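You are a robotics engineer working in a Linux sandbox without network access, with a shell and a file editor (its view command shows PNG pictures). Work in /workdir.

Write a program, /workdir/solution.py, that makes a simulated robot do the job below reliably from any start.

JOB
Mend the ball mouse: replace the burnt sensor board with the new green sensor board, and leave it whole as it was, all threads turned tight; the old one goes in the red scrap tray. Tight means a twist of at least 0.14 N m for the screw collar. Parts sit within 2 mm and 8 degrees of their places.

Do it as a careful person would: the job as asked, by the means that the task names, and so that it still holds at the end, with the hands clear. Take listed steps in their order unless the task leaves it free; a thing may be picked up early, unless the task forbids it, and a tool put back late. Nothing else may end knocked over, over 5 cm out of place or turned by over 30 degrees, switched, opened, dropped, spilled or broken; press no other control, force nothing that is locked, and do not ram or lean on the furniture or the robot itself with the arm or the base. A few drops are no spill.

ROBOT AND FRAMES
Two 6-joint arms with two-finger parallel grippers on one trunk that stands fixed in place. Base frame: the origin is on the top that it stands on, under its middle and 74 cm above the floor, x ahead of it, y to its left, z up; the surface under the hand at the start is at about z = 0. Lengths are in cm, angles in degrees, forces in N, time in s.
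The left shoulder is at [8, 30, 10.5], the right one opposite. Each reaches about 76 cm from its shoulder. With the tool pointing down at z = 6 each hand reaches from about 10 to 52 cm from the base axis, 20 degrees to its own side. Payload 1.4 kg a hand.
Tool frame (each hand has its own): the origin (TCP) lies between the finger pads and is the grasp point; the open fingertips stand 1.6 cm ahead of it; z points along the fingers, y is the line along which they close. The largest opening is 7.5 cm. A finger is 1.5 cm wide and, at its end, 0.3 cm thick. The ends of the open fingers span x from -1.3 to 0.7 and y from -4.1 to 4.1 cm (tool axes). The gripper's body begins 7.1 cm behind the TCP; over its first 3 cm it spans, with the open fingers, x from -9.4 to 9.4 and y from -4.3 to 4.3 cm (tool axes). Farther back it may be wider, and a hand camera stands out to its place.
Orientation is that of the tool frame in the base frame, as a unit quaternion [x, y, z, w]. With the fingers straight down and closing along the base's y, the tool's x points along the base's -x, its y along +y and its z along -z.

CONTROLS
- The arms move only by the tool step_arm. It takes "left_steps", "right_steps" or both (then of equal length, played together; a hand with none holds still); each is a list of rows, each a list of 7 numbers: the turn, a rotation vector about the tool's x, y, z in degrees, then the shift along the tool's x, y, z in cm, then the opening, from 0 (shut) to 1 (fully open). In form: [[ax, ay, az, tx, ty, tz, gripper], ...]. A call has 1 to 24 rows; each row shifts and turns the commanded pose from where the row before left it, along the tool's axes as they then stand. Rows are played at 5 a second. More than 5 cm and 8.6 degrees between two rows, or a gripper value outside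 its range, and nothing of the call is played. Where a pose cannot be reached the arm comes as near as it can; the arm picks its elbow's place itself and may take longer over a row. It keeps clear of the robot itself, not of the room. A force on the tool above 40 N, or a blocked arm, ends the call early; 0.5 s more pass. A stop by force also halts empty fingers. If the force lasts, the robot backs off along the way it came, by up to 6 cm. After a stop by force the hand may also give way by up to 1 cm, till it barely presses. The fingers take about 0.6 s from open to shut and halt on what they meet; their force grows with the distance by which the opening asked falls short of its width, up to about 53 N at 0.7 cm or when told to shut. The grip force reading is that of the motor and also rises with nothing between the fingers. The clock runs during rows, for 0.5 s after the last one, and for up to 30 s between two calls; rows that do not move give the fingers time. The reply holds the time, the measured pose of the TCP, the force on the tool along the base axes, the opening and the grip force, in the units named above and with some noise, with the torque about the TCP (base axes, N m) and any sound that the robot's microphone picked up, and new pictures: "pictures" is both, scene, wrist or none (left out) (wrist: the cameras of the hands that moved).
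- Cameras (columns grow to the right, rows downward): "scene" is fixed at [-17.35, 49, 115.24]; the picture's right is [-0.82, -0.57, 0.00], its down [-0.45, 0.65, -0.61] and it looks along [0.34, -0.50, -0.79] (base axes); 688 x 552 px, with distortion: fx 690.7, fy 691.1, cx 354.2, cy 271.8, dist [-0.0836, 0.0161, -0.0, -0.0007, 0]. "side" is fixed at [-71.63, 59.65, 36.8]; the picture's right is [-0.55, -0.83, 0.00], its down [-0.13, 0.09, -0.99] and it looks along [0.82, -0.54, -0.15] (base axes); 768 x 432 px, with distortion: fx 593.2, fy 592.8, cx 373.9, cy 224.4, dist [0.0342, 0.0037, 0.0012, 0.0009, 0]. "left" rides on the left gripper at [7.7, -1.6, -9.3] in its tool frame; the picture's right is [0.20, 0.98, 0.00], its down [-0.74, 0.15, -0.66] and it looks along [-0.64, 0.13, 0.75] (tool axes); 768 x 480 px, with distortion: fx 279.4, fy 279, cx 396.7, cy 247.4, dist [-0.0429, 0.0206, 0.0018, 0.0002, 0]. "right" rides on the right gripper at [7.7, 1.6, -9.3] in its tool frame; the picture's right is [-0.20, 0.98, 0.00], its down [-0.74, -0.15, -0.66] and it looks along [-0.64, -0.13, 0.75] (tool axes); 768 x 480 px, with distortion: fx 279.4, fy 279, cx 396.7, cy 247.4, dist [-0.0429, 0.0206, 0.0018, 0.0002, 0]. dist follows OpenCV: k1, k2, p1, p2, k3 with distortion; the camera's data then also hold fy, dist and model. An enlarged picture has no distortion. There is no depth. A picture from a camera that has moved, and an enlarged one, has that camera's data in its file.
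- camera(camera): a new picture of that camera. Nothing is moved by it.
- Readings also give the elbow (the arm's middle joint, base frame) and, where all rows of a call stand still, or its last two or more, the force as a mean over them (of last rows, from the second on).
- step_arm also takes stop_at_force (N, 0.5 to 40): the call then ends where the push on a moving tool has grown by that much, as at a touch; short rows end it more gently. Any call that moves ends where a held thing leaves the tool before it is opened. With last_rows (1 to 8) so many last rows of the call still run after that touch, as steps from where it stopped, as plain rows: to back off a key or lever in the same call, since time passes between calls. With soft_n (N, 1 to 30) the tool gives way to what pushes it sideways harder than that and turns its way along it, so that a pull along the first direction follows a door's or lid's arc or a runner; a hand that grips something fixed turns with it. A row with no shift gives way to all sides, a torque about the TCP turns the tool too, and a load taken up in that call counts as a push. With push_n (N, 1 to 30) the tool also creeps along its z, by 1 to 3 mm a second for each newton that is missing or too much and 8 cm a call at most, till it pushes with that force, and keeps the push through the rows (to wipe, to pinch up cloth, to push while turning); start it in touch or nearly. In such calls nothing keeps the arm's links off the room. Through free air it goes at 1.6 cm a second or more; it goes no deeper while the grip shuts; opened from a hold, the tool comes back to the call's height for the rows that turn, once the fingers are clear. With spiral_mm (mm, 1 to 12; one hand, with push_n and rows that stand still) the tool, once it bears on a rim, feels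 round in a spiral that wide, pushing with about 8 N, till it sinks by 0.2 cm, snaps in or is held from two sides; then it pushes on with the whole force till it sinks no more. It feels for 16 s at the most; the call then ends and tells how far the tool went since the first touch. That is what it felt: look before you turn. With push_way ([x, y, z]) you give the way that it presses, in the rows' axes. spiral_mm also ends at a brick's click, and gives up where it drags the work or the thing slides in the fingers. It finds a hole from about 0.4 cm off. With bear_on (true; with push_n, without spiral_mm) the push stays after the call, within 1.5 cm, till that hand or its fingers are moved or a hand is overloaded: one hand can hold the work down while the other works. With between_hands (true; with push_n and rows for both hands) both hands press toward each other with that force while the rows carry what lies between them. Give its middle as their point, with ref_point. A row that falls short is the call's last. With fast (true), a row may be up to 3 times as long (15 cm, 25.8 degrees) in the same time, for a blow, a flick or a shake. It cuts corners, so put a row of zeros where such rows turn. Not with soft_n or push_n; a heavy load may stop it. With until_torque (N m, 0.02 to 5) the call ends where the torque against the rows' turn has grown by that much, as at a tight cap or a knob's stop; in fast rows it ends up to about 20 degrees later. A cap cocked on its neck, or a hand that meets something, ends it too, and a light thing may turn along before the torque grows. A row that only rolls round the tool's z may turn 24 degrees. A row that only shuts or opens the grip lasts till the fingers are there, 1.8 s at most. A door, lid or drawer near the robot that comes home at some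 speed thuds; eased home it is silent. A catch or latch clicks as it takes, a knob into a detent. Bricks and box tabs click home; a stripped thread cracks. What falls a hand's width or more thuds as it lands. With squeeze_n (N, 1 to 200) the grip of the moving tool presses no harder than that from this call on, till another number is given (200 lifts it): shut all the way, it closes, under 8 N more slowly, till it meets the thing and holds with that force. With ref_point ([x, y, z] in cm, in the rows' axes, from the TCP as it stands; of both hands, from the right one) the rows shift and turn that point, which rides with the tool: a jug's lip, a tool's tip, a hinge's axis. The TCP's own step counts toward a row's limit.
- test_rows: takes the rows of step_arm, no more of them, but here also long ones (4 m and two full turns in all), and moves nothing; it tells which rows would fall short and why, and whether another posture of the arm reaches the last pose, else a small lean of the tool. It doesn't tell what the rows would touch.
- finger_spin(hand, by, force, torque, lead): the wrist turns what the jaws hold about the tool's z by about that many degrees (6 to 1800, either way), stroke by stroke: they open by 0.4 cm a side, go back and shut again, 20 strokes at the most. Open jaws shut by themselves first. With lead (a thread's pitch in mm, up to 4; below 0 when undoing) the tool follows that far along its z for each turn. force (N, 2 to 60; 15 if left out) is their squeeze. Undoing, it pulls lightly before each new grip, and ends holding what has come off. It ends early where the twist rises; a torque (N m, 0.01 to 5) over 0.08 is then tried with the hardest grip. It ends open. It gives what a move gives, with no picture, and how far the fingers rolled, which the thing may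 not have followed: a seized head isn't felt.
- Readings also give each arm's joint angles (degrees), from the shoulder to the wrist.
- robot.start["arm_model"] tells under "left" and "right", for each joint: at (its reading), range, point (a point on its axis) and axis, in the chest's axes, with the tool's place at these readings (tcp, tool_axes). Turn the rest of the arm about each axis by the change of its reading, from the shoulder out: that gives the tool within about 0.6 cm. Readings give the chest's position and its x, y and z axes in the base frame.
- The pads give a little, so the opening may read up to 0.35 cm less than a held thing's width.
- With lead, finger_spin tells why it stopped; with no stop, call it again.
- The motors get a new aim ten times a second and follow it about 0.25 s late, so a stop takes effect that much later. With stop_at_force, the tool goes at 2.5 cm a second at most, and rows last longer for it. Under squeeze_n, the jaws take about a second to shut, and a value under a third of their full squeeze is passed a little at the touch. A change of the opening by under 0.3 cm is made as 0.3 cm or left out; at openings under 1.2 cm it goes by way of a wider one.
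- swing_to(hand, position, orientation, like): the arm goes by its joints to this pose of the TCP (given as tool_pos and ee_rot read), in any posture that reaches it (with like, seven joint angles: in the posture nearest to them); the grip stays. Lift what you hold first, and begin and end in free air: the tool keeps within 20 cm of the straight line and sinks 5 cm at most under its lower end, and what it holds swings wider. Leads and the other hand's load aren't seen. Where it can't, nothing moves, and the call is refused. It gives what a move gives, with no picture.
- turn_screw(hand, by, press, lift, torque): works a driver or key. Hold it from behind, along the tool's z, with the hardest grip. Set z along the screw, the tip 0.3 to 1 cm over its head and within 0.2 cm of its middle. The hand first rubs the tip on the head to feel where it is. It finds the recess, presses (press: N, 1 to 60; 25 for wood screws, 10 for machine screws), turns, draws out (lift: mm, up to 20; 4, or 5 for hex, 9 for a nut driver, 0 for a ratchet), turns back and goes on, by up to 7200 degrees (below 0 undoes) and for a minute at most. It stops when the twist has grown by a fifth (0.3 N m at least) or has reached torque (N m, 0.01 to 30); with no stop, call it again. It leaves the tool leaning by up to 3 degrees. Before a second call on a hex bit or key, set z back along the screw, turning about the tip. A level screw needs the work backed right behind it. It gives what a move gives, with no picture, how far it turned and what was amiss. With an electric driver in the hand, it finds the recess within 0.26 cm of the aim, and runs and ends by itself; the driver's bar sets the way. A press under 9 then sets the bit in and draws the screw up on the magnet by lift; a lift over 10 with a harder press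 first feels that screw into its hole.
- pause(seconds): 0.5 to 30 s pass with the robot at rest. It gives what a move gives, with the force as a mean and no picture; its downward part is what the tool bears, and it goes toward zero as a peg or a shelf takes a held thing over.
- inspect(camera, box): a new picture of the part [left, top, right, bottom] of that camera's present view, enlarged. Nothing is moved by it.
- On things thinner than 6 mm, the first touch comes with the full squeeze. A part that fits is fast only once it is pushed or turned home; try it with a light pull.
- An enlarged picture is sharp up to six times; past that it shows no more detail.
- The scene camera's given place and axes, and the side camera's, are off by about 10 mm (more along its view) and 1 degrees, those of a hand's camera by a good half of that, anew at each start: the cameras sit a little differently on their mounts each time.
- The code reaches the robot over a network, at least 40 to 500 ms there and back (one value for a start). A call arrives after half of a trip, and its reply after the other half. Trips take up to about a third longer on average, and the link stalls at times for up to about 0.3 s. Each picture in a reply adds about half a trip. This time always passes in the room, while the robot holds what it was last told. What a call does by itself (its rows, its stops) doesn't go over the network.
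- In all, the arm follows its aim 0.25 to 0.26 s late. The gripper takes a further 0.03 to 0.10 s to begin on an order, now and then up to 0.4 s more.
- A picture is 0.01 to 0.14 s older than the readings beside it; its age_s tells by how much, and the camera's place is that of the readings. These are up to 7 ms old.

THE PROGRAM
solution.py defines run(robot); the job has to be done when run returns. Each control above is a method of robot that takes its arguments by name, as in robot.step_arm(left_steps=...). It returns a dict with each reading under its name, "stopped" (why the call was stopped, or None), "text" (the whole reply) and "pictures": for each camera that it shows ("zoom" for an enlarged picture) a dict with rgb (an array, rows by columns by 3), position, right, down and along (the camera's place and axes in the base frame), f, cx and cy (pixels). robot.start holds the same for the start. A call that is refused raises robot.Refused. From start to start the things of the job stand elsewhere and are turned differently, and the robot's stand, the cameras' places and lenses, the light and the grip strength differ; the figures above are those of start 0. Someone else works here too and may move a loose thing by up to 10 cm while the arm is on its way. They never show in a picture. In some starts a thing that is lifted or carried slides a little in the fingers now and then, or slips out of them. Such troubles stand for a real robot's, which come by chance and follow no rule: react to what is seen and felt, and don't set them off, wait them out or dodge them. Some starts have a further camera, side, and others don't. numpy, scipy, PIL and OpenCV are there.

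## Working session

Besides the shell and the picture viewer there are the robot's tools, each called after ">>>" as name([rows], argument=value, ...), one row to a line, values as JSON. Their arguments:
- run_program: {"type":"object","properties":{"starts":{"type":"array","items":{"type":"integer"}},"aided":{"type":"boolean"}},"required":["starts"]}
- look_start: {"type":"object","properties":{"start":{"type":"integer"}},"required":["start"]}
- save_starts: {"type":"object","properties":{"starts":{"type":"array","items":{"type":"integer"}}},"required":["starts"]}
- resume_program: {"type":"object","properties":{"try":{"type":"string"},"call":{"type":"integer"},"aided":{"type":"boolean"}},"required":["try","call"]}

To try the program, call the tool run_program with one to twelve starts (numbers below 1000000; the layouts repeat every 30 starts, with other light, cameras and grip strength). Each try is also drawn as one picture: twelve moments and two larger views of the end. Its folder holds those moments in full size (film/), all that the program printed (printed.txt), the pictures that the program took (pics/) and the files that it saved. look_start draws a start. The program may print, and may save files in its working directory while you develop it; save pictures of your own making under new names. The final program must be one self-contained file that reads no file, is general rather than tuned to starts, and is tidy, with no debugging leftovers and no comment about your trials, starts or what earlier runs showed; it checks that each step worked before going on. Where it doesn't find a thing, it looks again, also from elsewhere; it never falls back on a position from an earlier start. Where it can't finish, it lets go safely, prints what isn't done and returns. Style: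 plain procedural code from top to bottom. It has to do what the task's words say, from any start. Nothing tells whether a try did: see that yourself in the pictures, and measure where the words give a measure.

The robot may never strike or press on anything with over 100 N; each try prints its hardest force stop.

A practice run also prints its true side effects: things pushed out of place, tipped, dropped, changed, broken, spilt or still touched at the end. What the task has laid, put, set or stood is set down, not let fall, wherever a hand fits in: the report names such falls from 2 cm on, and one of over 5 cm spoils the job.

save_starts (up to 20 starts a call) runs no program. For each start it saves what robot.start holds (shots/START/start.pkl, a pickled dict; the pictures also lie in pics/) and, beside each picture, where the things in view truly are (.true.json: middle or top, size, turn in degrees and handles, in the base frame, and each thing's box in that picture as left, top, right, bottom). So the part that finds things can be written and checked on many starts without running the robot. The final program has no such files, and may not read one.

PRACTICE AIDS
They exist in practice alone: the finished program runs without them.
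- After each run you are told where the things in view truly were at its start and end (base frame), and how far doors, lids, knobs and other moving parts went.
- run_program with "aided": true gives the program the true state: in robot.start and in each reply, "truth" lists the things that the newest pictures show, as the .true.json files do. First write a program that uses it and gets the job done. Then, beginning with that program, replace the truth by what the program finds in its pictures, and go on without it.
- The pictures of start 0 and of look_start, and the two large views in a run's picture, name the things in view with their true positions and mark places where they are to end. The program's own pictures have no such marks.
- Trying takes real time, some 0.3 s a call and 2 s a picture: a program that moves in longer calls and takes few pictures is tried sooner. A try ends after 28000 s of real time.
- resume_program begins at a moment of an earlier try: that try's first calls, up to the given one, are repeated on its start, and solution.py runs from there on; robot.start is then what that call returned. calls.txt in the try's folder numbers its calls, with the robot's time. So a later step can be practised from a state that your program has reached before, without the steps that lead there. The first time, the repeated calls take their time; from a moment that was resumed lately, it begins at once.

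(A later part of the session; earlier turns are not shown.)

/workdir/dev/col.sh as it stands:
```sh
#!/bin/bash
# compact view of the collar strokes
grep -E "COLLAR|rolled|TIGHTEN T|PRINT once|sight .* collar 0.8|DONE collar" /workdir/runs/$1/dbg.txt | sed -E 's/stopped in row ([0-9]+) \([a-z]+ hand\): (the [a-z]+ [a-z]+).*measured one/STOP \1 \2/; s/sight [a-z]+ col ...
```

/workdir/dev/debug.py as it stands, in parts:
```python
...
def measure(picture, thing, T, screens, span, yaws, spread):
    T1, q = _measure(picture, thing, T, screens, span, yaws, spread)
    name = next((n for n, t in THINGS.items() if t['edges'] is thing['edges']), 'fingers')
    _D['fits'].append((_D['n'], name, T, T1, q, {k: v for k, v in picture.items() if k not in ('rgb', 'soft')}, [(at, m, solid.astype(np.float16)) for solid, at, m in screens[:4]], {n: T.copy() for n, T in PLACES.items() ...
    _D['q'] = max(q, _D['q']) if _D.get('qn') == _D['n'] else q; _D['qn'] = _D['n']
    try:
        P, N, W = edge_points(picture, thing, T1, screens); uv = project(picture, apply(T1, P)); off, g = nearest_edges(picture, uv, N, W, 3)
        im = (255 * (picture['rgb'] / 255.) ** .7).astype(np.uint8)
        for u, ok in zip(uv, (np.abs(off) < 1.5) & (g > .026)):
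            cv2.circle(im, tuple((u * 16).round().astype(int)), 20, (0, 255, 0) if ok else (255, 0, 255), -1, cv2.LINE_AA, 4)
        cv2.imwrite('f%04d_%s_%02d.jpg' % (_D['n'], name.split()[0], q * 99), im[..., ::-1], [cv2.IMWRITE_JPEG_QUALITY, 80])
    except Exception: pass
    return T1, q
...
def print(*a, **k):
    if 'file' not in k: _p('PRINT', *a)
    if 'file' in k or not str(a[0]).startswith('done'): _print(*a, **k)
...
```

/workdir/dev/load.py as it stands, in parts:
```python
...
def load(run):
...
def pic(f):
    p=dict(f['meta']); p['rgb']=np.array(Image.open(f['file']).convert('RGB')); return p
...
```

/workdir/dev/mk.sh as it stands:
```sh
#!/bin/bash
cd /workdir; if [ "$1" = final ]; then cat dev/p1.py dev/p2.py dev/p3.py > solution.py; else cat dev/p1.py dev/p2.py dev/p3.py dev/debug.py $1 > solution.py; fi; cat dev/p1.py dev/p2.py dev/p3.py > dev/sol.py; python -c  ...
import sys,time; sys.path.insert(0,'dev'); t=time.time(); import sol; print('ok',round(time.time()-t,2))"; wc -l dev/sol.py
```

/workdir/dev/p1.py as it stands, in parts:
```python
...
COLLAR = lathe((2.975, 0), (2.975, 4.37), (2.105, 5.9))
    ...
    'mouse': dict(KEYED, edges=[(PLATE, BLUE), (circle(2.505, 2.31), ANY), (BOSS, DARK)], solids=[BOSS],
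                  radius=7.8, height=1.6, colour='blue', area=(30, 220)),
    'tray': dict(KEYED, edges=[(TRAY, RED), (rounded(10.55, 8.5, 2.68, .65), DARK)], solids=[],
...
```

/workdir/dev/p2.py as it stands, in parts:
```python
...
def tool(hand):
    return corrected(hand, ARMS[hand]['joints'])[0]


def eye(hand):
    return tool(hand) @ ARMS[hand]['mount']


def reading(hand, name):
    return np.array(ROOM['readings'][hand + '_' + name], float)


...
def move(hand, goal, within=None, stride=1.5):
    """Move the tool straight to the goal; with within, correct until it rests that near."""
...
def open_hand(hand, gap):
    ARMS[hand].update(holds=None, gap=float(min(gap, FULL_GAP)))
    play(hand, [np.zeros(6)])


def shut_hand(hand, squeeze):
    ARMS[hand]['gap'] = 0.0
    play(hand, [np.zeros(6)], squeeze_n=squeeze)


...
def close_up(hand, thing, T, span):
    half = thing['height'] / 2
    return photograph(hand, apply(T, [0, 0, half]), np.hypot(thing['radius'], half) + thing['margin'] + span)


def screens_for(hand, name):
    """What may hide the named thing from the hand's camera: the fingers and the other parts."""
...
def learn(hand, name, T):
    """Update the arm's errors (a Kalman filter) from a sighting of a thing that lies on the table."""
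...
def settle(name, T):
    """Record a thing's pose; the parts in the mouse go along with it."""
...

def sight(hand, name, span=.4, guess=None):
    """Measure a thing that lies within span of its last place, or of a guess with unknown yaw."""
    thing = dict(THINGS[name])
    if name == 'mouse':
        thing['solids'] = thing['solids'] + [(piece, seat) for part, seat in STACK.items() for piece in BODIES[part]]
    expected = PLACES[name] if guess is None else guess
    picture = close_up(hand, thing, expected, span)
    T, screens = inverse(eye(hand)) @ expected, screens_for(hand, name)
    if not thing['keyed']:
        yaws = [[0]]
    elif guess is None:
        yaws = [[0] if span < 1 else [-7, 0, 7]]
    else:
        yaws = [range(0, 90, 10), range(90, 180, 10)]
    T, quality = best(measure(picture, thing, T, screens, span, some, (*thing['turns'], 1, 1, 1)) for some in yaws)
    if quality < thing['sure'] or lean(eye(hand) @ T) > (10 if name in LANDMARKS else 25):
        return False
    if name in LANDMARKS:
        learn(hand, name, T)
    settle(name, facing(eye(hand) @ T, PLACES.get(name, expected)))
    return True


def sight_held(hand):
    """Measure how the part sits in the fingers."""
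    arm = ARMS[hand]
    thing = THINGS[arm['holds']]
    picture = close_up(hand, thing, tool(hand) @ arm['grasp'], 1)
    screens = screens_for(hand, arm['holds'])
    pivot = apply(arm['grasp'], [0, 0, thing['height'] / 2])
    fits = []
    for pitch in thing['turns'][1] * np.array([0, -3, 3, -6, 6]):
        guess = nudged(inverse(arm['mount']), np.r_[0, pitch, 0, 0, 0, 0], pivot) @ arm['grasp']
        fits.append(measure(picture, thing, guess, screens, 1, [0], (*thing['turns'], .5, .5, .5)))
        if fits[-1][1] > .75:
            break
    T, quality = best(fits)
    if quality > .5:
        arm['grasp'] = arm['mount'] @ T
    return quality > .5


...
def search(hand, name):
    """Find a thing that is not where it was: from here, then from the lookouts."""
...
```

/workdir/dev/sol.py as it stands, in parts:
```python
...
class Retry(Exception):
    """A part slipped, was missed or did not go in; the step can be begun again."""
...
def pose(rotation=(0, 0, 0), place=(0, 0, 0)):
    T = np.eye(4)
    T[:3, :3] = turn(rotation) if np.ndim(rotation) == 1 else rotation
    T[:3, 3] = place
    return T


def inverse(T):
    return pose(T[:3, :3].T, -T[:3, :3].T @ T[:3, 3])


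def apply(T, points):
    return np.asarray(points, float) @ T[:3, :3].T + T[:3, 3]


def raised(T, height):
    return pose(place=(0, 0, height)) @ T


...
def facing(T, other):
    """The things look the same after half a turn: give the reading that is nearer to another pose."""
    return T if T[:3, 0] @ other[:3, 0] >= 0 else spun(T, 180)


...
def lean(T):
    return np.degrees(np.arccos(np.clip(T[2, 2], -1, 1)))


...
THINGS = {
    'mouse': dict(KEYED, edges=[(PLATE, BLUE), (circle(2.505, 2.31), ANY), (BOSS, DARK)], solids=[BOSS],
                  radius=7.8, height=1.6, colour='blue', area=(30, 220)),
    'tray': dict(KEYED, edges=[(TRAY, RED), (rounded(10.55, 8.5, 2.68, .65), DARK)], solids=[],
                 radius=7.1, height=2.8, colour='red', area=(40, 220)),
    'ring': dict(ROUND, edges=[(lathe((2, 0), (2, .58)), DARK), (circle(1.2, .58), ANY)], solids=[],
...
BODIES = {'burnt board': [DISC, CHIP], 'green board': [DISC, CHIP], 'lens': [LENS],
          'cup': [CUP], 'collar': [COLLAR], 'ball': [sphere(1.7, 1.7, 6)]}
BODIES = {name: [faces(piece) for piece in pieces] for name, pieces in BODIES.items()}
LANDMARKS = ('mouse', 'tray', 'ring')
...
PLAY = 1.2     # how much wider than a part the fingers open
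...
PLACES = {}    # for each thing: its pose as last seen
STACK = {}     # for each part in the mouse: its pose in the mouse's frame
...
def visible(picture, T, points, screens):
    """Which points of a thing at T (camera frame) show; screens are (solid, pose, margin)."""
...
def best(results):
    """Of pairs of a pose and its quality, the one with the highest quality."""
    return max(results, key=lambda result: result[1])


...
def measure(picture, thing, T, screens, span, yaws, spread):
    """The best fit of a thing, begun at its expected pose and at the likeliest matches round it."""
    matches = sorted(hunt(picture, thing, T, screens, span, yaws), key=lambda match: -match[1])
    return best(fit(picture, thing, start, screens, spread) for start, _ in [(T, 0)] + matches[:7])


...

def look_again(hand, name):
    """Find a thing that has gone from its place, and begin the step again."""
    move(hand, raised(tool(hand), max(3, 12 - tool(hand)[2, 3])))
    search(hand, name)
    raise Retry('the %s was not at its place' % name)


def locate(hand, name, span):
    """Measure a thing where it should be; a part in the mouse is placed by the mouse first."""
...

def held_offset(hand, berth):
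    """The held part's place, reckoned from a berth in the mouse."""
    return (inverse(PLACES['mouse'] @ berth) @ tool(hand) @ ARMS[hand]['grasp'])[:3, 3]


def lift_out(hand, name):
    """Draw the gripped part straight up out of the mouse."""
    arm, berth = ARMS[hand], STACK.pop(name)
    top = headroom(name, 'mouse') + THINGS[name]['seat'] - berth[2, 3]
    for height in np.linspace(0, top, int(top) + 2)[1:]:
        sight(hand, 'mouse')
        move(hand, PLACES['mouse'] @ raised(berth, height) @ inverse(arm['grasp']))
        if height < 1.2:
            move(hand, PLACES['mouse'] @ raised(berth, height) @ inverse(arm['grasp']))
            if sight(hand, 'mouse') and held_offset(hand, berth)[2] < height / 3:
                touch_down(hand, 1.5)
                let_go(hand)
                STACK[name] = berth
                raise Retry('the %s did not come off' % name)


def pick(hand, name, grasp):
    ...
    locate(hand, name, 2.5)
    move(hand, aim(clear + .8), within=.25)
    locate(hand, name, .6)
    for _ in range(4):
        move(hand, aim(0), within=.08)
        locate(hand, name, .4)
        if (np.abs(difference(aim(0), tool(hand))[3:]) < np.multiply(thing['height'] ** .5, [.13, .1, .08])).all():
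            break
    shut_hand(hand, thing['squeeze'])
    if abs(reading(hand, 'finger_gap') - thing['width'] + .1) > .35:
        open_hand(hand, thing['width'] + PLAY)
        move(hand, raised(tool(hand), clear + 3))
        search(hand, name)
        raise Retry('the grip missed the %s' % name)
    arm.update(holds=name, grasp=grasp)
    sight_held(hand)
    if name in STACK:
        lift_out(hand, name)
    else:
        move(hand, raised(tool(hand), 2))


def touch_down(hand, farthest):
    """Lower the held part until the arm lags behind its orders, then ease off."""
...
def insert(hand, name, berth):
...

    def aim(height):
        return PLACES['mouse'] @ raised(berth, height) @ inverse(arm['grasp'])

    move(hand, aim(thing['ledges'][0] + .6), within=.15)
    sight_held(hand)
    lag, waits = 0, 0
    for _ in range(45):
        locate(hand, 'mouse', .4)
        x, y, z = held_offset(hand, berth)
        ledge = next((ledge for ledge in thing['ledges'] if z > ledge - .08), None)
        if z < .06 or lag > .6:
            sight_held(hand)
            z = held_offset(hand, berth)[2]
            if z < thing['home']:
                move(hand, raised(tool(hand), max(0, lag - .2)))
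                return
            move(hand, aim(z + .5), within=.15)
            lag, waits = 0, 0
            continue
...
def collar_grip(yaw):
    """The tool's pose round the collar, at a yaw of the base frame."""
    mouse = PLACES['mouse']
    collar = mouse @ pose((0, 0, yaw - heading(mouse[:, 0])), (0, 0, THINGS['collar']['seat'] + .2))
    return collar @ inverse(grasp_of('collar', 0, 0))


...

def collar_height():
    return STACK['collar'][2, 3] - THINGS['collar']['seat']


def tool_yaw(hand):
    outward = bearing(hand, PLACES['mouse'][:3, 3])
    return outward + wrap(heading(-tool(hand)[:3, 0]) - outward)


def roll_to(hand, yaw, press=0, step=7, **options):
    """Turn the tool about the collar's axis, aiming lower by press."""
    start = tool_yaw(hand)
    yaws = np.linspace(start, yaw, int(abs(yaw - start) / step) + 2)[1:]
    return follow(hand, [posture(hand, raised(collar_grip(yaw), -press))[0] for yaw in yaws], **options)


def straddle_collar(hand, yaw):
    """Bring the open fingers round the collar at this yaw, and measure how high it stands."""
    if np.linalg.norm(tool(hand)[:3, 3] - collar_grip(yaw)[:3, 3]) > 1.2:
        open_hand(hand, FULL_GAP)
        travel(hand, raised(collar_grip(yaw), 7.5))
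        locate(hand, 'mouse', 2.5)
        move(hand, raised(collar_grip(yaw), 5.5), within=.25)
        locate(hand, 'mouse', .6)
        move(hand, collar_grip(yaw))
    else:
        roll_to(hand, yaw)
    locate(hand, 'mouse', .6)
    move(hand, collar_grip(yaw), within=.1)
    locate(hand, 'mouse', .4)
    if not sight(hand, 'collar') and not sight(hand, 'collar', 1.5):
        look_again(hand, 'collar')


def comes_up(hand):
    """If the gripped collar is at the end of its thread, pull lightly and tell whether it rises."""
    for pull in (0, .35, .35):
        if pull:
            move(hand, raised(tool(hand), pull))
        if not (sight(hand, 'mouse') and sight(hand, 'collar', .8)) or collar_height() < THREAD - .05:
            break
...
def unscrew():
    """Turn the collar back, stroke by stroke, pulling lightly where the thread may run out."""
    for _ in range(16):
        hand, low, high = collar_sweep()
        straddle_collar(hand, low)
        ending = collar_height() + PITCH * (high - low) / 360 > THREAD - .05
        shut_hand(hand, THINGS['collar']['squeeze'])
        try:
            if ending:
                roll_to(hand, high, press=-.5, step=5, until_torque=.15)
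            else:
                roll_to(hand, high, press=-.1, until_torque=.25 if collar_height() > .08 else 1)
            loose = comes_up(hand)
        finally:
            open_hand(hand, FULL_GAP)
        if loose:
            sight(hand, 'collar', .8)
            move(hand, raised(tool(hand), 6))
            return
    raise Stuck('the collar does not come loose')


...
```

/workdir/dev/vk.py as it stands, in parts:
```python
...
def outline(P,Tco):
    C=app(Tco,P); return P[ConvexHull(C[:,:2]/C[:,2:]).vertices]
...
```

```bash
cd /workdir && cat > dev/sum.sh <<'EOF'
#!/bin/bash
# one line of collar strokes, the tightening and call counts per run
for d in /workdir/runs/$1_start*; do s=${d##*start}; echo -n "$s: "; awk '/DONE collar table/{exit} /COLLAR/{printf " | %s(%s)", $4, $NF} /STOPPED/{printf " STOP"} /collar 0.8 True.*in mouse/{match($0,/\[[^]]*\] yaw/); split(substr($0,RSTART+1,RLENGTH-6),a," "); printf " %.2f", a[3]-1.65}' $d/dbg.txt; echo -n "  || "; grep -h "TIGHTEN T" $d/dbg.txt | awk '{printf "drag %s tq %s ", $6, $NF}';  grep COLLAR $d/dbg.txt | tail -1 | awk '{print $4, $NF}'; done
grep -h "False q" /workdir/runs/$1_start*/dbg.txt | cut -d' ' -f3- | sed -E 's/(left|right) //; s/ q .*//' | sort | uniq -c
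EOF
chmod +x dev/sum.sh; dev/sum.sh 021; dev/col.sh 021_start45 | head -22
```

```text
45:  | -0.002(-87.1) 0.11 | 0.113(-83.5) 0.23 | 0.226(-83.1) 0.32 | 0.320(-83.0) 0.57 0.41  || drag 0.06 tq 0.44] 0.034 -81.5
46:  | 0.014(-91.0) 0.11 | 0.119(-85.3) 0.24 | 0.225(-85.2) 0.33 | 0.346(-85.4) 0.64 0.42  || drag 0.07 tq 0.41] 0.015 -86.1
47:  | 0.012(90.6) 0.12 | 0.125(91.0) 0.23 | 0.241(91.2) 0.34 | 0.346(91.3) 0.52 0.41  || drag 0.02 tq 0.48] 0.018 91.5
48:  | 0.010(-86.5) 0.12 | 0.103(-86.4) 0.21 | 0.225(-86.4) 0.32 | 0.335(-86.3) 0.42 0.48 0.90 0.39  || drag 0.04 tq 0.45] 0.011 -87.0
49:  | 0.006(90.7) 0.12 | 0.116(91.4) 0.22 | 0.231(91.7) 0.33 | 0.318(91.7) 0.87 0.43  || drag 0.00 tq 0.52] -0.002 90.0
51:  | -0.003(90.3) 0.11 | 0.064(90.4) 0.20 | 0.233(90.3) 0.33 | 0.304(90.3) 0.64 0.41  || drag 0.02 tq 0.49] 0.012 90.0
52:  | -0.022(91.3) 0.09 | 0.106(95.4) 0.20 | 0.220(95.0) 0.32 | 0.333(95.1) 0.61 0.40  || drag 0.06 tq 0.46] 0.005 96.2
54:  | 0.006(-93.0) 0.11 | 0.111(-92.0) 0.22 | 0.210(-91.4) 0.32 | 0.333(-91.4) 0.73 0.42  || drag 0.06 tq 0.41] 0.005 -85.5
55:  | 0.010(-90.0) 0.12 | 0.112(-88.8) 0.23 | 0.233(-88.5) 0.35 | 0.341(-88.3) 0.72 0.43  || drag 0.04 tq 0.42] -0.009 -89.1
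56:  | 0.015(88.2) 0.11 | 0.111(90.4) 0.21 | 0.220(90.4) 0.32 | 0.358(90.3) 0.80 0.41  || drag 0.03 tq 0.39] 0.024 94.6
57:  | 2.315(1.1) STOP 2.32 2.23 STOP STOP  || 2.315 1.1
58:  | 0.010(90.6) 0.12 | 0.115(90.7) 0.24 | 0.233(90.7) 0.33 | 0.324(91.0) 0.71 0.40  || drag 0.02 tq 0.39] -0.001 90.5
      6 held collar False
      4 sight collar 0.4 False
      1 sight green board 2.5 False
      2 sight mouse 0.4 False
      1 sight mouse 2.5 False
     13 sight ring 2.5 False
[37 34s] COLLAR -0.002 yaw -139 mouse yaw -87.1
[40 43s] rolled None to 50.9 [ 0.16  0.19 -0.08] [ 2.6 -2.9  0.4]
[42 43s]   after True q 0.86 [0.01 0.01 1.76]  0.3 in mouse
[51 54s] COLLAR 0.113 yaw -140 mouse yaw -83.5
[54 63s] rolled None to 49.3 [-0.5  -0.36  0.02] [-0.6  0.8 -1.1]
[56 63s]   after True q 0.84 [-0.04  0.04  1.88]  0.0 in mouse
[68 77s] COLLAR 0.226 yaw -140 mouse yaw -83.1
[71 86s] rolled None to 49.5 [-0.26 -0.14 -0.03] [ 1.  -0.1  0.2]
[73 86s]   after True q 0.82 [0.02 0.   1.97]  0.1 in mouse
[83 98s] COLLAR 0.320 yaw -140 mouse yaw -83.0
[86 110s] rolled None to 49.8 [ 0.02 -0.07 -0.04] [-2.1  0.9 -1.9]
[88 110s]   after True q 0.85 [-0.01  0.04  2.22]  0.2 in mouse
[91 113s]   after True q 0.87 [ 0.02 -0.01  2.06]  0.1 in mouse
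[148 160s]   after True q 0.98 [16.14 -3.07  0.01] yaw -29.9 lean 0.8
[148 160s] DONE collar table
[558 495s]   after True q 0.90 [-0.02  0.    2.07] yaw 30.0 lean 0.4 in mouse
[558 495s] DONE collar mouse
[574 511s] COLLAR 0.425 yaw 50 mouse yaw -81.2
[577 523s] rolled None to -139.8 [-0.1   0.09  0.07] [ 0.3 -0.4  3.3]
[586 533s] COLLAR 0.315 yaw 49 mouse yaw -81.3
[589 545s] rolled None to -139.5 [ 0.17 -0.14  0.07] [ 1.9 -3.8  2.2]
[598 556s] COLLAR 0.213 yaw 49 mouse yaw -81.3
```

```bash
cd /workdir && for s in 54 56; do python - <<EOF
import re
last=None
for l in open('/workdir/runs/021_start$s/dbg.txt'):
    m=re.search(r'^\[(\d+).*sight (\w+) mouse .* yaw ([-\d.]+)',l)
    if m:
        y=float(m.group(3))
        if last is None or abs(y-last)>1.2: print(m.group(1),m.group(2)[0],y,end=' | ')
        last=y
    if 'DONE' in l: print('<'+l.split('DONE ')[1].strip()+'>',end=' ')
print()
EOF
done
```

```text
8 r -85.1 | 21 l -92.8 | 25 l -94.3 | 79 l -86.4 | <collar table> <ball ring> <cup table> <lens table> 273 r -79.6 | <burnt board tray> 332 l -85.8 | <green board mouse> <lens mouse> <cup mouse> <ball mouse> <collar mouse> 
8 r 88.7 | 24 l 87.4 | 41 l 90.4 | 81 l 94.2 | <collar table> <ball ring> <cup table> <lens table> 279 r 95.4 | <burnt board tray> 347 l 94.3 | <green board mouse> <lens mouse> <cup mouse> <ball mouse> <collar mouse> 
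```

```bash
cd /workdir && python - <<'EOF'
s=open('dev/p2.py').read()
a=s.index('def sight(hand')
b=s.index('def sight_held(')
s=s[:a]+'''def collar_height():
    return STACK['collar'][2, 3] - THINGS['collar']['seat']


def assembled_mouse(rough):
    """The mouse's base with the parts that hide it; a rough look also takes in a tight collar's outline."""
    thing = dict(THINGS['mouse'])
    thing['solids'] = thing['solids'] + [(piece, seat) for part, seat in STACK.items() for piece in BODIES[part]]
    if rough and 'collar' in STACK and abs(collar_height()) < .06:
        thing['edges'] = thing['edges'] + [(apply(STACK['collar'], shape), weight)
                                           for shape, weight in THINGS['collar']['edges']]
    return thing


def sight(hand, name, span=.4, guess=None):
    """Measure a thing that lies within span of its last place, or of a guess with unknown yaw."""
    thing = assembled_mouse(span > 2) if name == 'mouse' else THINGS[name]
    expected = PLACES[name] if guess is None else guess
    picture = close_up(hand, thing, expected, span)
    start, screens = inverse(eye(hand)) @ expected, screens_for(hand, name)

    def attempt(yaws, handicap=0):
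        T, quality = measure(picture, thing, start, screens, span, yaws, (*thing['turns'], 1, 1, 1))
        return T, quality - handicap

    if not thing['keyed'] or span < 1:
        T, quality = attempt([0])
    elif guess is None:
        T, quality = best([attempt([-7, 0, 7]), attempt([83, 90, 97], handicap=.07)])
    else:
        T, quality = best(attempt(range(first, first + 60, 10)) for first in (0, 60, 120))
    framed = visible(picture, T, thing['edges'][0][0], []).mean() > (.55 if guess is None else .85)
    if quality < thing['sure'] or not framed or lean(eye(hand) @ T) > (10 if name in LANDMARKS else 25):
        return False
    if name in LANDMARKS:
        learn(hand, name, T)
    settle(name, facing(eye(hand) @ T, PLACES.get(name, expected)))
    return True


'''+s[b:]
open('dev/p2.py','w').write(s)

s=open('dev/p3.py').read()
s=s.replace('''def collar_height():
    return STACK['collar'][2, 3] - THINGS['collar']['seat']


''','')
s=s.replace('''def look_again(hand, name):
    """Find a thing that has gone from its place, and begin the step again."""
    move(hand, raised(tool(hand), max(3, 12 - tool(hand)[2, 3])))
    search(hand, name)
    raise Retry('the %s was not at its place' % name)
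''','''def look_again(hand, *names):
    """Find things that are not as expected, and begin the step again."""
    move(hand, raised(tool(hand), max(3, 12 - tool(hand)[2, 3])))
    for name in names:
        search(hand, name)
    raise Retry('the %s was not where it was expected' % names[-1])
''')
s=s.replace('''def held_offset(''','''def take_hold(hand, name):
    """Shut the fingers on a part; if the gap is not its width, look for it again."""
    thing = THINGS[name]
    shut_hand(hand, thing['squeeze'])
    if abs(reading(hand, 'finger_gap') - thing['width'] + .1) > .35:
        open_hand(hand, thing['width'] + PLAY)
        look_again(hand, name)


def held_offset(''')
s=s.replace('''    shut_hand(hand, thing['squeeze'])
    if abs(reading(hand, 'finger_gap') - thing['width'] + .1) > .35:
        open_hand(hand, thing['width'] + PLAY)
        move(hand, raised(tool(hand), clear + 3))
        search(hand, name)
        raise Retry('the grip missed the %s' % name)
    arm.update''','''    take_hold(hand, name)
    arm.update''')
s=s.replace('''            if sight(hand, 'mouse') and held_offset(hand, berth)[2] < height / 3:
                touch_down(hand, 1.5)
''','''            seen = sight(hand, 'mouse') or sight(hand, 'mouse', 1.5)
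            if not seen or held_offset(hand, berth)[2] < height / 3:
                touch_down(hand, 2.5)
''')
s=s.replace('''    """Draw the gripped part straight up out of the mouse."""''','''    """Draw the gripped part straight up out of the mouse; if the mouse comes along, set it back."""''')
s=s.replace('''def straddle_collar(hand, yaw):''','''def locate_collar(hand, span):
    """Measure the mouse and its collar, which has to stand on the thread."""
    locate(hand, 'mouse', span)
    seen = sight(hand, 'collar') or sight(hand, 'collar', 1.5)
    if not seen or np.hypot(*STACK['collar'][:2, 3]) > .5 or collar_height() > 1:
        look_again(hand, 'mouse', 'collar')


def straddle_collar(hand, yaw):''')
s=s.replace('''        locate(hand, 'mouse', .6)
        move(hand, collar_grip(yaw))
''','''        locate_collar(hand, .6)
        move(hand, collar_grip(yaw))
''')
s=s.replace('''    locate(hand, 'mouse', .4)
    if not sight(hand, 'collar') and not sight(hand, 'collar', 1.5):
        look_again(hand, 'collar')
''','''    locate_collar(hand, .4)
''')
s=s.replace("shut_hand(hand, THINGS['collar']['squeeze'])","take_hold(hand, 'collar')")
s=s.replace('''            else:
                roll_to(hand, high, press=-.1, until_torque=.25 if collar_height() > .08 else 1)
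''','''            elif collar_height() > .08:
                roll_to(hand, high, press=-.1, until_torque=.25)
            else:
                roll_to(hand, high, press=.4)
''')
open('dev/p3.py','w').write(s)
s=open('dev/debug.py').read()
s=s.replace("if t['edges'] is thing['edges'])","if t['edges'][0] is thing['edges'][0] and t['colour'] == thing['colour'])")
open('dev/debug.py','w').write(s)
EOF
dev/mk.sh; cat > dev/t23.py <<'EOF'
# survey pictures of the mouse: the composite outline, true reading against its twin
from load import *
import sol as S, glob, os
from multiprocessing import Pool
def job(run):
    F=load(run); res=[]; seen=set()
    for n in ('burnt board','lens','cup','ball','collar'): S.STACK[n]=S.pose(place=(0,0,S.THINGS[n]['seat']))
    th=S.assembled_mouse(True); sp=(*th['turns'],1,1,1)
    for f in sorted(F,key=lambda f:-f['q']):
        if f['name']!='mouse' or f['n']>30 or f['n'] in seen: continue
        seen.add(f['n']); p=pic(f)
        r=[S.measure(p,th,f['T1'],f['screens'],2.5,y,sp) for y in ([-7,0,7],[83,90,97])]
        res.append((f['n'],f['q'],r[0][1],r[1][1],S.visible(p,S.best(r)[0],th['edges'][0][0],[]).mean(),np.linalg.norm((r[0][0]-f['T1'])[:3,3])))
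    return run,sorted(res)
if __name__=='__main__':
    runs=[os.path.basename(d) for d in sorted(glob.glob('/workdir/runs/021_*'))]
    for run,res in Pool(2).map(job,runs): print(run[-2:],' | '.join('%d: %.2f>%.2f/%.2f in%.2f d%.1f'%r for r in res))
EOF
cd dev && OMP_NUM_THREADS=1 python t23.py
```

```text
ok 0.26
1333 dev/sol.py
45 8: 0.79>0.71/0.71 in1.00 d1.2 | 13: 0.85>0.87/0.85 in1.00 d0.0 | 21: 0.76>0.81/0.81 in1.00 d1.5 | 25: 0.81>0.84/0.84 in1.00 d0.2 | 28: 1.00>0.93/0.93 in1.00 d0.0 | 30: 0.99>0.95/0.95 in0.78 d0.0
46 8: 0.85>0.73/0.73 in0.75 d0.6 | 14: 0.88>0.88/0.87 in1.00 d0.0 | 21: 0.84>0.79/0.79 in1.00 d0.3 | 25: 0.88>0.86/0.85 in1.00 d0.0 | 28: 0.96>0.94/0.94 in1.00 d0.0
47 8: 0.86>0.78/0.78 in1.00 d0.6 | 14: 0.78>0.84/0.59 in1.00 d2.4 | 22: 0.78>0.75/0.73 in1.00 d0.2 | 26: 0.93>0.84/0.83 in1.00 d0.2 | 29: 1.00>0.95/0.95 in1.00 d0.0
48 8: 0.75>0.81/0.81 in1.00 d0.9 | 15: 0.89>0.86/0.86 in1.00 d0.2 | 22: 0.76>0.72/0.71 in0.75 d1.1 | 27: 0.77>0.75/0.73 in1.00 d0.0
49 8: 0.86>0.75/0.75 in0.75 d0.6 | 14: 0.83>0.83/0.82 in1.00 d0.2 | 21: 0.84>0.79/0.78 in1.00 d0.3 | 25: 0.86>0.87/0.87 in1.00 d0.0 | 28: 1.00>0.95/0.95 in1.00 d0.0
51 8: 0.82>0.78/0.77 in1.00 d0.8 | 13: 0.85>0.84/0.84 in1.00 d0.2 | 20: 0.81>0.77/0.77 in1.00 d0.4 | 24: 0.83>0.87/0.87 in1.00 d0.3 | 27: 0.96>0.92/0.92 in1.00 d0.0
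52 8: 0.92>0.83/0.82 in1.00 d0.3 | 15: 0.86>0.88/0.88 in1.00 d0.0 | 21: 0.88>0.78/0.77 in0.75 d2.2 | 25: 0.88>0.81/0.81 in1.00 d0.3 | 29: 1.00>0.94/0.94 in0.75 d0.0
54 8: 0.76>0.75/0.73 in1.00 d0.7 | 15: 0.87>0.86/0.86 in1.00 d0.1 | 21: 0.81>0.77/0.77 in1.00 d0.9 | 25: 0.81>0.87/0.87 in1.00 d0.3 | 28: 1.00>0.95/0.95 in0.82 d0.0 | 30: 0.98>0.93/0.93 in0.75 d0.0
55 8: 0.83>0.77/0.77 in1.00 d0.3 | 13: 0.84>0.85/0.85 in1.00 d0.2 | 20: 0.84>0.76/0.75 in1.00 d0.9 | 24: 0.95>0.87/0.87 in1.00 d0.2 | 27: 0.96>0.95/0.95 in1.00 d0.0 | 29: 0.99>0.96/0.96 in0.75 d0.0
56 8: 0.85>0.74/0.71 in1.00 d0.5 | 14: 0.87>0.88/0.88 in1.00 d0.4 | 20: 0.79>0.77/0.77 in1.00 d0.5 | 24: 0.85>0.85/0.85 in1.00 d0.2 | 27: 0.98>0.95/0.95 in0.92 d0.0
57 8: 0.74>0.50/0.56 in0.50 d2.3 | 14: 0.57>0.51/0.77 in1.00 d2.3 | 21: 0.55>0.50/0.83 in1.00 d1.8 | 25: 0.78>0.45/0.84 in1.00 d2.8 | 28: 0.48>0.55/0.93 in1.00 d2.7 | 29: 0.66>0.55/0.92 in1.00 d4.4
58 8: 0.78>0.77/0.76 in1.00 d0.7 | 16: 0.86>0.85/0.85 in1.00 d0.1 | 22: 0.79>0.78/0.77 in1.00 d0.9 | 26: 0.82>0.85/0.85 in1.00 d0.2 | 29: 0.99>0.92/0.92 in1.00 d0.0
```

```bash
cd /workdir && sed -i "s/radius=7.8, height=1.6, colour='blue', area=(30, 220)),/radius=7.8, height=1.6, colour='blue', area=(30, 220), sure=.6),/" dev/p1.py && dev/mk.sh
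```

```text
ok 0.3
1333 dev/sol.py
```

>>> run_program(starts=[57,59,60,64,71,80,83,87,67,76])

```text
start 57: the program ran to its end; ended at 796 s after 616 calls; force stops 0; side effects: none; picture: runs/022_start57/film.png
truly, at the start (base frame, cm): green sensor board middle [37.2, 22.6, 1.6], turned -54.0 degrees; red ball middle [30.8, 11.0, 6.7], turned -90.0 degrees; screw collar middle [30.8, 11.0, 4.6], turned -90.0 degrees; red scrap tray top [27.6, -13.2, 0.4], turned -118.0 degrees; sensor rest middle [37.2, 22.6, 0.6], turned -54.0 degrees; ball ring middle [28.8, 30.0, 0.3], turned -90.0 degrees; mouse base middle [30.8, 11.0, 1.9], turned -90.0 degrees; scrap tray middle [27.6, -13.2, 1.4], turned -118.0 degrees; leaflet middle [56.8, 1.2, 13.3], turned -91.0 degrees; black ball seat middle [26.3, -59.0, 1.1], turned -94.0 degrees; thumb nut middle [40.8, 68.5, 0.6], turned -90.0 degrees
truly, at the end (base frame, cm): green sensor board middle [30.8, 10.9, 3.7], turned -89.0 degrees; yellow lens middle [30.8, 10.9, 4.0], turned -89.0 degrees; red ball middle [30.7, 11.0, 6.7], turned -90.0 degrees; screw collar middle [30.8, 11.0, 4.6], turned 159.0 degrees; burnt sensor board middle [27.8, -13.1, 0.8], turned -178.0 degrees; red scrap tray top [27.6, -13.2, 0.4], turned -118.0 degrees; ball ring middle [28.7, 30.1, 0.3], turned -90.0 degrees; sensor rest middle [37.2, 22.6, 0.6], turned -54.0 degrees; scrap tray middle [27.6, -13.2, 1.4], turned -118.0 degrees; mouse base middle [30.8, 11.0, 1.9], turned -90.0 degrees; black ball seat middle [26.3, -59.0, 1.1], turned -94.0 degrees; screw vial middle [16.8, -59.0, 2.0], turned -84.0 degrees; volume knob middle [33.8, 64.5, 0.8], turned -90.0 degrees; thumb nut middle [40.8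, 68.5, 0.6], turned -90.0 degrees; rubber ring middle [35.8, -74.0, 0.3], turned -90.0 degrees; leaflet middle [56.8, 1.2, 13.3], turned -91.0 degrees
real time 931 cpu 54

start 59: the program ran to its end; ended at 675 s after 647 calls; force stops 0; side effects: none; picture: runs/022_start59/film.png
truly, at the start (base frame, cm): green sensor board middle [35.4, 24.3, 1.6], turned -86.0 degrees; red ball middle [30.8, 1.0, 6.7], turned -90.0 degrees; screw collar middle [30.8, 1.0, 4.6], turned -90.0 degrees; red scrap tray top [25.2, -23.0, 0.4], turned -56.0 degrees; sensor rest middle [35.4, 24.3, 0.6], turned -86.0 degrees; ball ring middle [28.8, 20.0, 0.3], turned -90.0 degrees; scrap tray middle [25.2, -23.0, 1.4], turned -56.0 degrees; leaflet middle [59.0, -11.0, 13.3], turned -79.0 degrees; volume knob middle [33.8, 54.5, 0.8], turned -90.0 degrees; thumb nut middle [40.8, 58.5, 0.6], turned -90.0 degrees; mouse base middle [30.8, 1.0, 1.9], turned -90.0 degrees; black ball seat middle [26.3, -69.0, 1.1], turned -94.0 degrees
truly, at the end (base frame, cm): green sensor board middle [30.1, 0.1, 3.7], turned -81.0 degrees; bearing cup middle [30.1, 0.1, 4.2], turned -76.0 degrees; red ball middle [30.1, 0.1, 6.7], turned -77.0 degrees; screw collar middle [30.1, 0.1, 4.6], turned 95.0 degrees; burnt sensor board middle [25.5, -22.9, 0.8], turned 93.0 degrees; red scrap tray top [25.2, -23.0, 0.4], turned -57.0 degrees; scrap tray middle [25.2, -23.0, 1.4], turned -57.0 degrees; ball ring middle [28.8, 20.0, 0.3], turned -90.0 degrees; sensor rest middle [35.4, 24.3, 0.6], turned -86.0 degrees; volume knob middle [33.8, 54.5, 0.8], turned -90.0 degrees; thumb nut middle [40.8, 58.5, 0.6], turned -90.0 degrees; mouse base middle [30.1, 0.1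, 1.9], turned -81.0 degrees; black ball seat middle [26.3, -69.0, 1.1], turned -94.0 degrees; screw vial middle [16.8, -69.0, 2.0], turned -84.0 degrees; leaflet middle [59.0, -11.0, 13.3], turned -79.0 degrees
real time 891 cpu 58

start 60: the program ran to its end; ended at 720 s after 646 calls; force stops 0; side effects: none; picture: runs/022_start60/film.png
truly, at the start (base frame, cm): green sensor board middle [27.1, 2.6, 1.6], turned -79.0 degrees; red ball middle [30.8, -9.0, 6.7], turned -90.0 degrees; screw collar middle [30.8, -9.0, 4.6], turned -90.0 degrees; red scrap tray top [32.6, -35.5, 0.4], turned -61.0 degrees; scrap tray middle [32.6, -35.5, 1.4], turned -61.0 degrees; volume knob middle [33.8, 44.5, 0.8], turned -90.0 degrees; thumb nut middle [40.8, 48.5, 0.6], turned -90.0 degrees; ball ring middle [28.8, 10.0, 0.3], turned -90.0 degrees; mouse base middle [30.8, -9.0, 1.9], turned -90.0 degrees; leaflet middle [58.9, -6.1, 13.3], turned -79.0 degrees; sensor rest middle [27.1, 2.6, 0.6], turned -79.0 degrees; switch plate middle [40.3, 68.5, 1.4], turned -90.0 degrees; plate rest middle [40.3, 68.5, 0.6], turned -90.0 degrees
truly, at the end (base frame, cm): green sensor board middle [30.8, -9.0, 3.7], turned -91.0 degrees; red ball middle [30.8, -9.0, 6.7], turned 90.0 degrees; screw collar middle [30.8, -9.0, 4.6], turned -45.0 degrees; burnt sensor board middle [32.6, -35.7, 0.8], turned -91.0 degrees; red scrap tray top [32.6, -35.5, 0.4], turned -61.0 degrees; scrap tray middle [32.6, -35.5, 1.4], turned -61.0 degrees; volume knob middle [33.8, 44.5, 0.8], turned -90.0 degrees; thumb nut middle [40.8, 48.5, 0.6], turned -90.0 degrees; ball ring middle [28.8, 10.0, 0.3], turned -90.0 degrees; mouse base middle [30.8, -9.0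, 1.9], turned -90.0 degrees; sensor rest middle [27.1, 2.6, 0.6], turned -79.0 degrees; switch plate middle [40.3, 68.5, 1.4], turned -90.0 degrees; plate rest middle [40.3, 68.5, 0.6], turned -90.0 degrees; leaflet middle [58.9, -6.1, 13.3], turned -79.0 degrees
real time 940 cpu 60

start 64: the program ran to its end; ended at 604 s after 618 calls; force stops 0; side effects: none; picture: runs/022_start64/film.png
truly, at the start (base frame, cm): green sensor board middle [46.2, 22.0, 1.6], turned -64.0 degrees; red ball middle [30.8, 1.0, 6.7], turned -90.0 degrees; screw collar middle [30.8, 1.0, 4.6], turned -90.0 degrees; red scrap tray top [35.1, -19.1, 0.4], turned -89.0 degrees; sensor rest middle [46.2, 22.0, 0.6], turned -64.0 degrees; scrap tray middle [35.1, -19.1, 1.4], turned -89.0 degrees; ball ring middle [28.8, 20.0, 0.3], turned -90.0 degrees; volume knob middle [33.8, 54.5, 0.8], turned -90.0 degrees; leaflet middle [59.0, -5.5, 13.3], turned -101.0 degrees; thumb nut middle [40.8, 58.5, 0.6], turned -90.0 degrees; mouse base middle [30.8, 1.0, 1.9], turned -90.0 degrees; black ball seat middle [26.3, -69.0, 1.1], turned -94.0 degrees
truly, at the end (base frame, cm): green sensor board middle [30.4, 0.6, 3.7], turned -86.0 degrees; yellow lens middle [30.4, 0.7, 4.0], turned -87.0 degrees; bearing cup middle [30.4, 0.6, 4.2], turned -86.0 degrees; red ball middle [30.4, 0.6, 6.7], turned -85.0 degrees; screw collar middle [30.4, 0.6, 4.6], turned -51.0 degrees; burnt sensor board middle [35.3, -19.1, 0.8], turned 91.0 degrees; red scrap tray top [35.1, -19.1, 0.4], turned -89.0 degrees; ball ring middle [29.0, 20.0, 0.3], turned -90.0 degrees; scrap tray middle [35.1, -19.1, 1.4], turned -89.0 degrees; sensor rest middle [46.2, 22.0, 0.6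], turned -64.0 degrees; mouse base middle [30.4, 0.6, 1.9], turned -86.0 degrees; black ball seat middle [26.3, -69.0, 1.1], turned -94.0 degrees; screw vial middle [16.8, -69.0, 2.0], turned -84.0 degrees; leaflet middle [59.0, -5.5, 13.3], turned -101.0 degrees
real time 835 cpu 57

start 71: the program ran to its end; ended at 1099 s after 904 calls; force stops 0; side effects: none; picture: runs/022_start71/film.png
truly, at the start (base frame, cm): green sensor board middle [38.3, 19.3, 1.6], turned -120.0 degrees; red ball middle [30.8, 1.0, 6.7], turned -90.0 degrees; screw collar middle [30.8, 1.0, 4.6], turned -90.0 degrees; red scrap tray top [30.5, -19.6, 0.4], turned -75.0 degrees; sensor rest middle [38.3, 19.3, 0.6], turned -120.0 degrees; scrap tray middle [30.5, -19.6, 1.4], turned -75.0 degrees; ball ring middle [28.8, 20.0, 0.3], turned -90.0 degrees; volume knob middle [33.8, 54.5, 0.8], turned -90.0 degrees; thumb nut middle [40.8, 58.5, 0.6], turned -90.0 degrees; mouse base middle [30.8, 1.0, 1.9], turned -90.0 degrees; leaflet middle [54.1, 0.3, 13.3], turned -88.0 degrees; black ball seat middle [26.3, -69.0, 1.1], turned -94.0 degrees
truly, at the end (base frame, cm): green sensor board middle [30.7, 0.9, 3.7], turned -89.0 degrees; bearing cup middle [30.7, 1.0, 4.2], turned 159.0 degrees; red ball middle [30.7, 1.0, 6.7], turned 120.0 degrees; screw collar middle [15.6, 5.0, 3.0], turned 167.0 degrees; burnt sensor board middle [30.6, -19.8, 0.8], turned -75.0 degrees; red scrap tray top [30.5, -19.6, 0.4], turned -75.0 degrees; ball ring middle [28.6, 20.0, 0.3], turned -90.0 degrees; scrap tray middle [30.5, -19.6, 1.4], turned -75.0 degrees; sensor rest middle [38.3, 19.3, 0.6], turned -120.0 degrees; volume knob middle [33.8, 54.5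, 0.8], turned -90.0 degrees; thumb nut middle [40.8, 58.5, 0.6], turned -90.0 degrees; mouse base middle [30.7, 1.0, 1.9], turned -89.0 degrees; black ball seat middle [26.3, -69.0, 1.1], turned -94.0 degrees; leaflet middle [54.1, 0.3, 13.3], turned -88.0 degrees
once more: the collar does not go in
once more: the mouse was not where it was expected
once more: the collar does not go in
stopped: the mouse is not to be found; not done: screw the collar tight
real time 1373 cpu 85

start 80: the program ran to its end; ended at 812 s after 674 calls; force stops 0; side effects: none; picture: runs/022_start80/film.png
truly, at the start (base frame, cm): green sensor board middle [31.8, 12.7, 1.6], turned -112.0 degrees; red ball middle [25.8, -4.0, 6.7], turned -90.0 degrees; screw collar middle [25.8, -4.0, 4.6], turned -90.0 degrees; red scrap tray top [24.2, -21.7, 0.4], turned -95.0 degrees; scrap tray middle [24.2, -21.7, 1.4], turned -95.0 degrees; sensor rest middle [31.8, 12.7, 0.6], turned -112.0 degrees; ball ring middle [23.8, 15.0, 0.3], turned -90.0 degrees; volume knob middle [28.8, 49.5, 0.8], turned -90.0 degrees; thumb nut middle [35.8, 53.5, 0.6], turned -90.0 degrees; leaflet middle [48.6, -0.6, 13.3], turned -90.0 degrees; mouse base middle [25.8, -4.0, 1.9], turned -90.0 degrees
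truly, at the end (base frame, cm): green sensor board middle [25.8, -4.0, 3.7], turned -90.0 degrees; bearing cup middle [25.8, -4.0, 4.2], turned -61.0 degrees; red ball middle [25.8, -4.0, 6.7], turned 60.0 degrees; screw collar middle [25.8, -4.0, 4.6], turned -21.0 degrees; burnt sensor board middle [24.3, -22.0, 0.8], turned -65.0 degrees; red scrap tray top [24.2, -21.7, 0.4], turned -95.0 degrees; scrap tray middle [24.2, -21.7, 1.4], turned -95.0 degrees; ball ring middle [23.8, 15.0, 0.3], turned -90.0 degrees; volume knob middle [28.8, 49.5, 0.8], turned -90.0 degrees; sensor rest middle [31.8, 12.7, 0.6], turned -112.0 degrees; thumb nut middle [35.8, 53.5, 0.6], turned -90.0 degrees; mouse base middle [25.8, -4.0, 1.9], turned -90.0 degrees; leaflet middle [48.6, -0.6, 13.3], turned -90.0 degrees; black ball seat middle [21.3, -74.0, 1.1], turned -94.0 degrees
real time 1001 cpu 59

start 83: the program ran to its end; ended at 651 s after 658 calls; force stops 0; side effects: none; picture: runs/022_start83/film.png
truly, at the start (base frame, cm): green sensor board middle [38.8, 16.3, 1.6], turned -51.0 degrees; red ball middle [25.8, 1.0, 6.7], turned -90.0 degrees; screw collar middle [25.8, 1.0, 4.6], turned -90.0 degrees; red scrap tray top [27.1, -26.9, 0.4], turned -91.0 degrees; scrap tray middle [27.1, -26.9, 1.4], turned -91.0 degrees; sensor rest middle [38.8, 16.3, 0.6], turned -51.0 degrees; ball ring middle [23.8, 20.0, 0.3], turned -90.0 degrees; leaflet middle [55.9, -9.7, 13.3], turned -86.0 degrees; volume knob middle [28.8, 54.5, 0.8], turned -90.0 degrees; thumb nut middle [35.8, 58.5, 0.6], turned -90.0 degrees; mouse base middle [25.8, 1.0, 1.9], turned -90.0 degrees
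truly, at the end (base frame, cm): green sensor board middle [25.8, 1.0, 3.7], turned -90.0 degrees; yellow lens middle [25.8, 1.0, 4.0], turned -90.0 degrees; red ball middle [25.7, 1.0, 6.7], turned 91.0 degrees; screw collar middle [25.8, 1.0, 4.6], turned -51.0 degrees; burnt sensor board middle [27.1, -26.8, 0.8], turned 149.0 degrees; red scrap tray top [27.1, -26.9, 0.4], turned -91.0 degrees; scrap tray middle [27.1, -26.9, 1.4], turned -91.0 degrees; ball ring middle [23.7, 20.1, 0.3], turned -90.0 degrees; volume knob middle [28.8, 54.5, 0.8], turned -90.0 degrees; sensor rest middle [38.8, 16.3, 0.6], turned -51.0 degrees; thumb nut middle [35.8, 58.5, 0.6], turned -90.0 degrees; mouse base middle [25.8, 1.0, 1.9], turned -90.0 degrees; black ball seat middle [21.3, -69.0, 1.1], turned -94.0 degrees; leaflet middle [55.9, -9.7, 13.3], turned -86.0 degrees
once more: the burnt board slipped out
real time 894 cpu 61

start 87: the program ran to its end; ended at 631 s after 679 calls; force stops 0; side effects: none; picture: runs/022_start87/film.png
truly, at the start (base frame, cm): green sensor board middle [37.2, 22.6, 1.6], turned -54.0 degrees; red ball middle [30.8, 11.0, 6.7], turned -90.0 degrees; screw collar middle [30.8, 11.0, 4.6], turned -90.0 degrees; red scrap tray top [27.6, -13.2, 0.4], turned -118.0 degrees; sensor rest middle [37.2, 22.6, 0.6], turned -54.0 degrees; ball ring middle [28.8, 30.0, 0.3], turned -90.0 degrees; mouse base middle [30.8, 11.0, 1.9], turned -90.0 degrees; scrap tray middle [27.6, -13.2, 1.4], turned -118.0 degrees; leaflet middle [56.8, 1.2, 13.3], turned -91.0 degrees; black ball seat middle [26.3, -59.0, 1.1], turned -94.0 degrees; volume knob middle [33.8, 64.5, 0.8], turned -90.0 degrees
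truly, at the end (base frame, cm): green sensor board middle [30.8, 11.0, 3.7], turned -90.0 degrees; yellow lens middle [30.7, 11.1, 4.0], turned -90.0 degrees; bearing cup middle [30.7, 11.0, 4.2], turned -90.0 degrees; red ball middle [30.7, 11.0, 6.7], turned -90.0 degrees; screw collar middle [30.8, 11.0, 4.6], turned -46.0 degrees; burnt sensor board middle [27.7, -13.2, 0.8], turned -178.0 degrees; red scrap tray top [27.6, -13.2, 0.4], turned -118.0 degrees; ball ring middle [28.8, 30.0, 0.3], turned -90.0 degrees; sensor rest middle [37.2, 22.6, 0.6], turned -54.0 degrees; scrap tray middle [27.6, -13.2, 1.4], turned -118.0 degrees; mouse base middle [30.8, 11.0, 1.9], turned -90.0 degrees; black ball seat middle [26.3, -59.0, 1.1], turned -94.0 degrees; screw vial middle [16.8, -59.0, 2.0], turned -84.0 degrees; volume knob middle [33.8, 64.5, 0.8], turned -90.0 degrees; thumb nut middle [40.8, 68.5, 0.6], turned -90.0 degrees; rubber ring middle [35.8, -74.0, 0.3], turned -90.0 degrees
real time 875 cpu 57

start 67: the program ran to its end; ended at 480 s after 406 calls; force stops 0; side effects: none; picture: runs/022_start67/film.png
truly, at the start (base frame, cm): green sensor board middle [35.4, 22.7, 1.6], turned -114.0 degrees; red ball middle [30.8, 11.0, 6.7], turned -90.0 degrees; screw collar middle [30.8, 11.0, 4.6], turned -90.0 degrees; red scrap tray top [27.5, -13.2, 0.4], turned -113.0 degrees; sensor rest middle [35.4, 22.7, 0.6], turned -114.0 degrees; ball ring middle [28.8, 30.0, 0.3], turned -90.0 degrees; mouse base middle [30.8, 11.0, 1.9], turned -90.0 degrees; scrap tray middle [27.5, -13.2, 1.4], turned -113.0 degrees; leaflet middle [56.6, 4.1, 13.3], turned -85.0 degrees; volume knob middle [33.8, 64.5, 0.8], turned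 -90.0 degrees; thumb nut middle [40.8, 68.5, 0.6], turned -90.0 degrees
truly, at the end (base frame, cm): green sensor board middle [31.9, 13.8, 2.8], turned -43.0 degrees; yellow lens middle [15.5, 14.1, 0.5], turned -150.0 degrees; bearing cup middle [34.8, 38.7, 1.9], turned -27.0 degrees; red ball middle [28.8, 30.0, 1.8], turned -62.0 degrees; screw collar middle [15.7, 4.0, 3.0], turned 8.0 degrees; burnt sensor board middle [27.4, -13.1, 0.8], turned -53.0 degrees; red scrap tray top [27.5, -13.2, 0.4], turned -113.0 degrees; ball ring middle [28.8, 30.0, 0.3], turned -90.0 degrees; sensor rest middle [35.4, 22.7, 0.6], turned -114.0 degrees; scrap tray middle [27.5, -13.2, 1.4], turned -113.0 degrees; mouse base middle [30.7, 11.0, 1.9], turned -90.0 degrees; black ball seat middle [26.3, -59.0, 1.1], turned -94.0 degrees; screw vial middle [16.8, -59.0, 2.0], turned -84.0 degrees; volume knob middle [33.8, 64.5, 0.8], turned -90.0 degrees; thumb nut middle [40.8, 68.5, 0.6], turned -90.0 degrees; leaflet middle [56.6, 4.1, 13.3], turned -85.0 degrees
once more: the green board slipped out
stopped: the green board is not to be found; not done: fit the green board, fit the lens, fit the cup, put the ball back, screw the collar tight
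real time 584 cpu 54

start 76: the program ran to its end; ended at 667 s after 693 calls; force stops 0; side effects: none; picture: runs/022_start76/film.png
truly, at the start (base frame, cm): green sensor board middle [31.8, 31.1, 1.6], turned -80.0 degrees; red ball middle [25.8, 6.0, 6.7], turned -90.0 degrees; screw collar middle [25.8, 6.0, 4.6], turned -90.0 degrees; red scrap tray top [24.4, -19.2, 0.4], turned -121.0 degrees; sensor rest middle [31.8, 31.1, 0.6], turned -80.0 degrees; ball ring middle [23.8, 25.0, 0.3], turned -90.0 degrees; scrap tray middle [24.4, -19.2, 1.4], turned -121.0 degrees; leaflet middle [50.0, 7.7, 13.3], turned -93.0 degrees; mouse base middle [25.8, 6.0, 1.9], turned -90.0 degrees; volume knob middle [28.8, 59.5, 0.8], turned -90.0 degrees; thumb nut middle [35.8, 63.5, 0.6], turned -90.0 degrees; black ball seat middle [21.3, -64.0, 1.1], turned -94.0 degrees
truly, at the end (base frame, cm): green sensor board middle [25.6, 5.8, 3.7], turned -88.0 degrees; yellow lens middle [25.6, 5.8, 4.0], turned -88.0 degrees; red ball middle [25.6, 5.8, 6.7], turned -27.0 degrees; screw collar middle [25.6, 5.8, 4.6], turned -52.0 degrees; burnt sensor board middle [24.6, -19.4, 0.8], turned -61.0 degrees; red scrap tray top [24.4, -19.2, 0.4], turned -121.0 degrees; sensor rest middle [31.8, 31.1, 0.6], turned -80.0 degrees; ball ring middle [23.8, 25.0, 0.3], turned -90.0 degrees; scrap tray middle [24.4, -19.2, 1.4], turned -121.0 degrees; volume knob middle [28.8, 59.5, 0.8], turned -90.0 degrees; mouse base middle [25.6, 5.8, 1.9], turned -88.0 degrees; leaflet middle [50.0, 7.7, 13.3], turned -93.0 degrees; black ball seat middle [21.3, -64.0, 1.1], turned -94.0 degrees; thumb nut middle [35.8, 63.5, 0.6], turned -90.0 degrees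; screw vial middle [11.8, -64.0, 2.0], turned -84.0 degrees
real time 920 cpu 61
```

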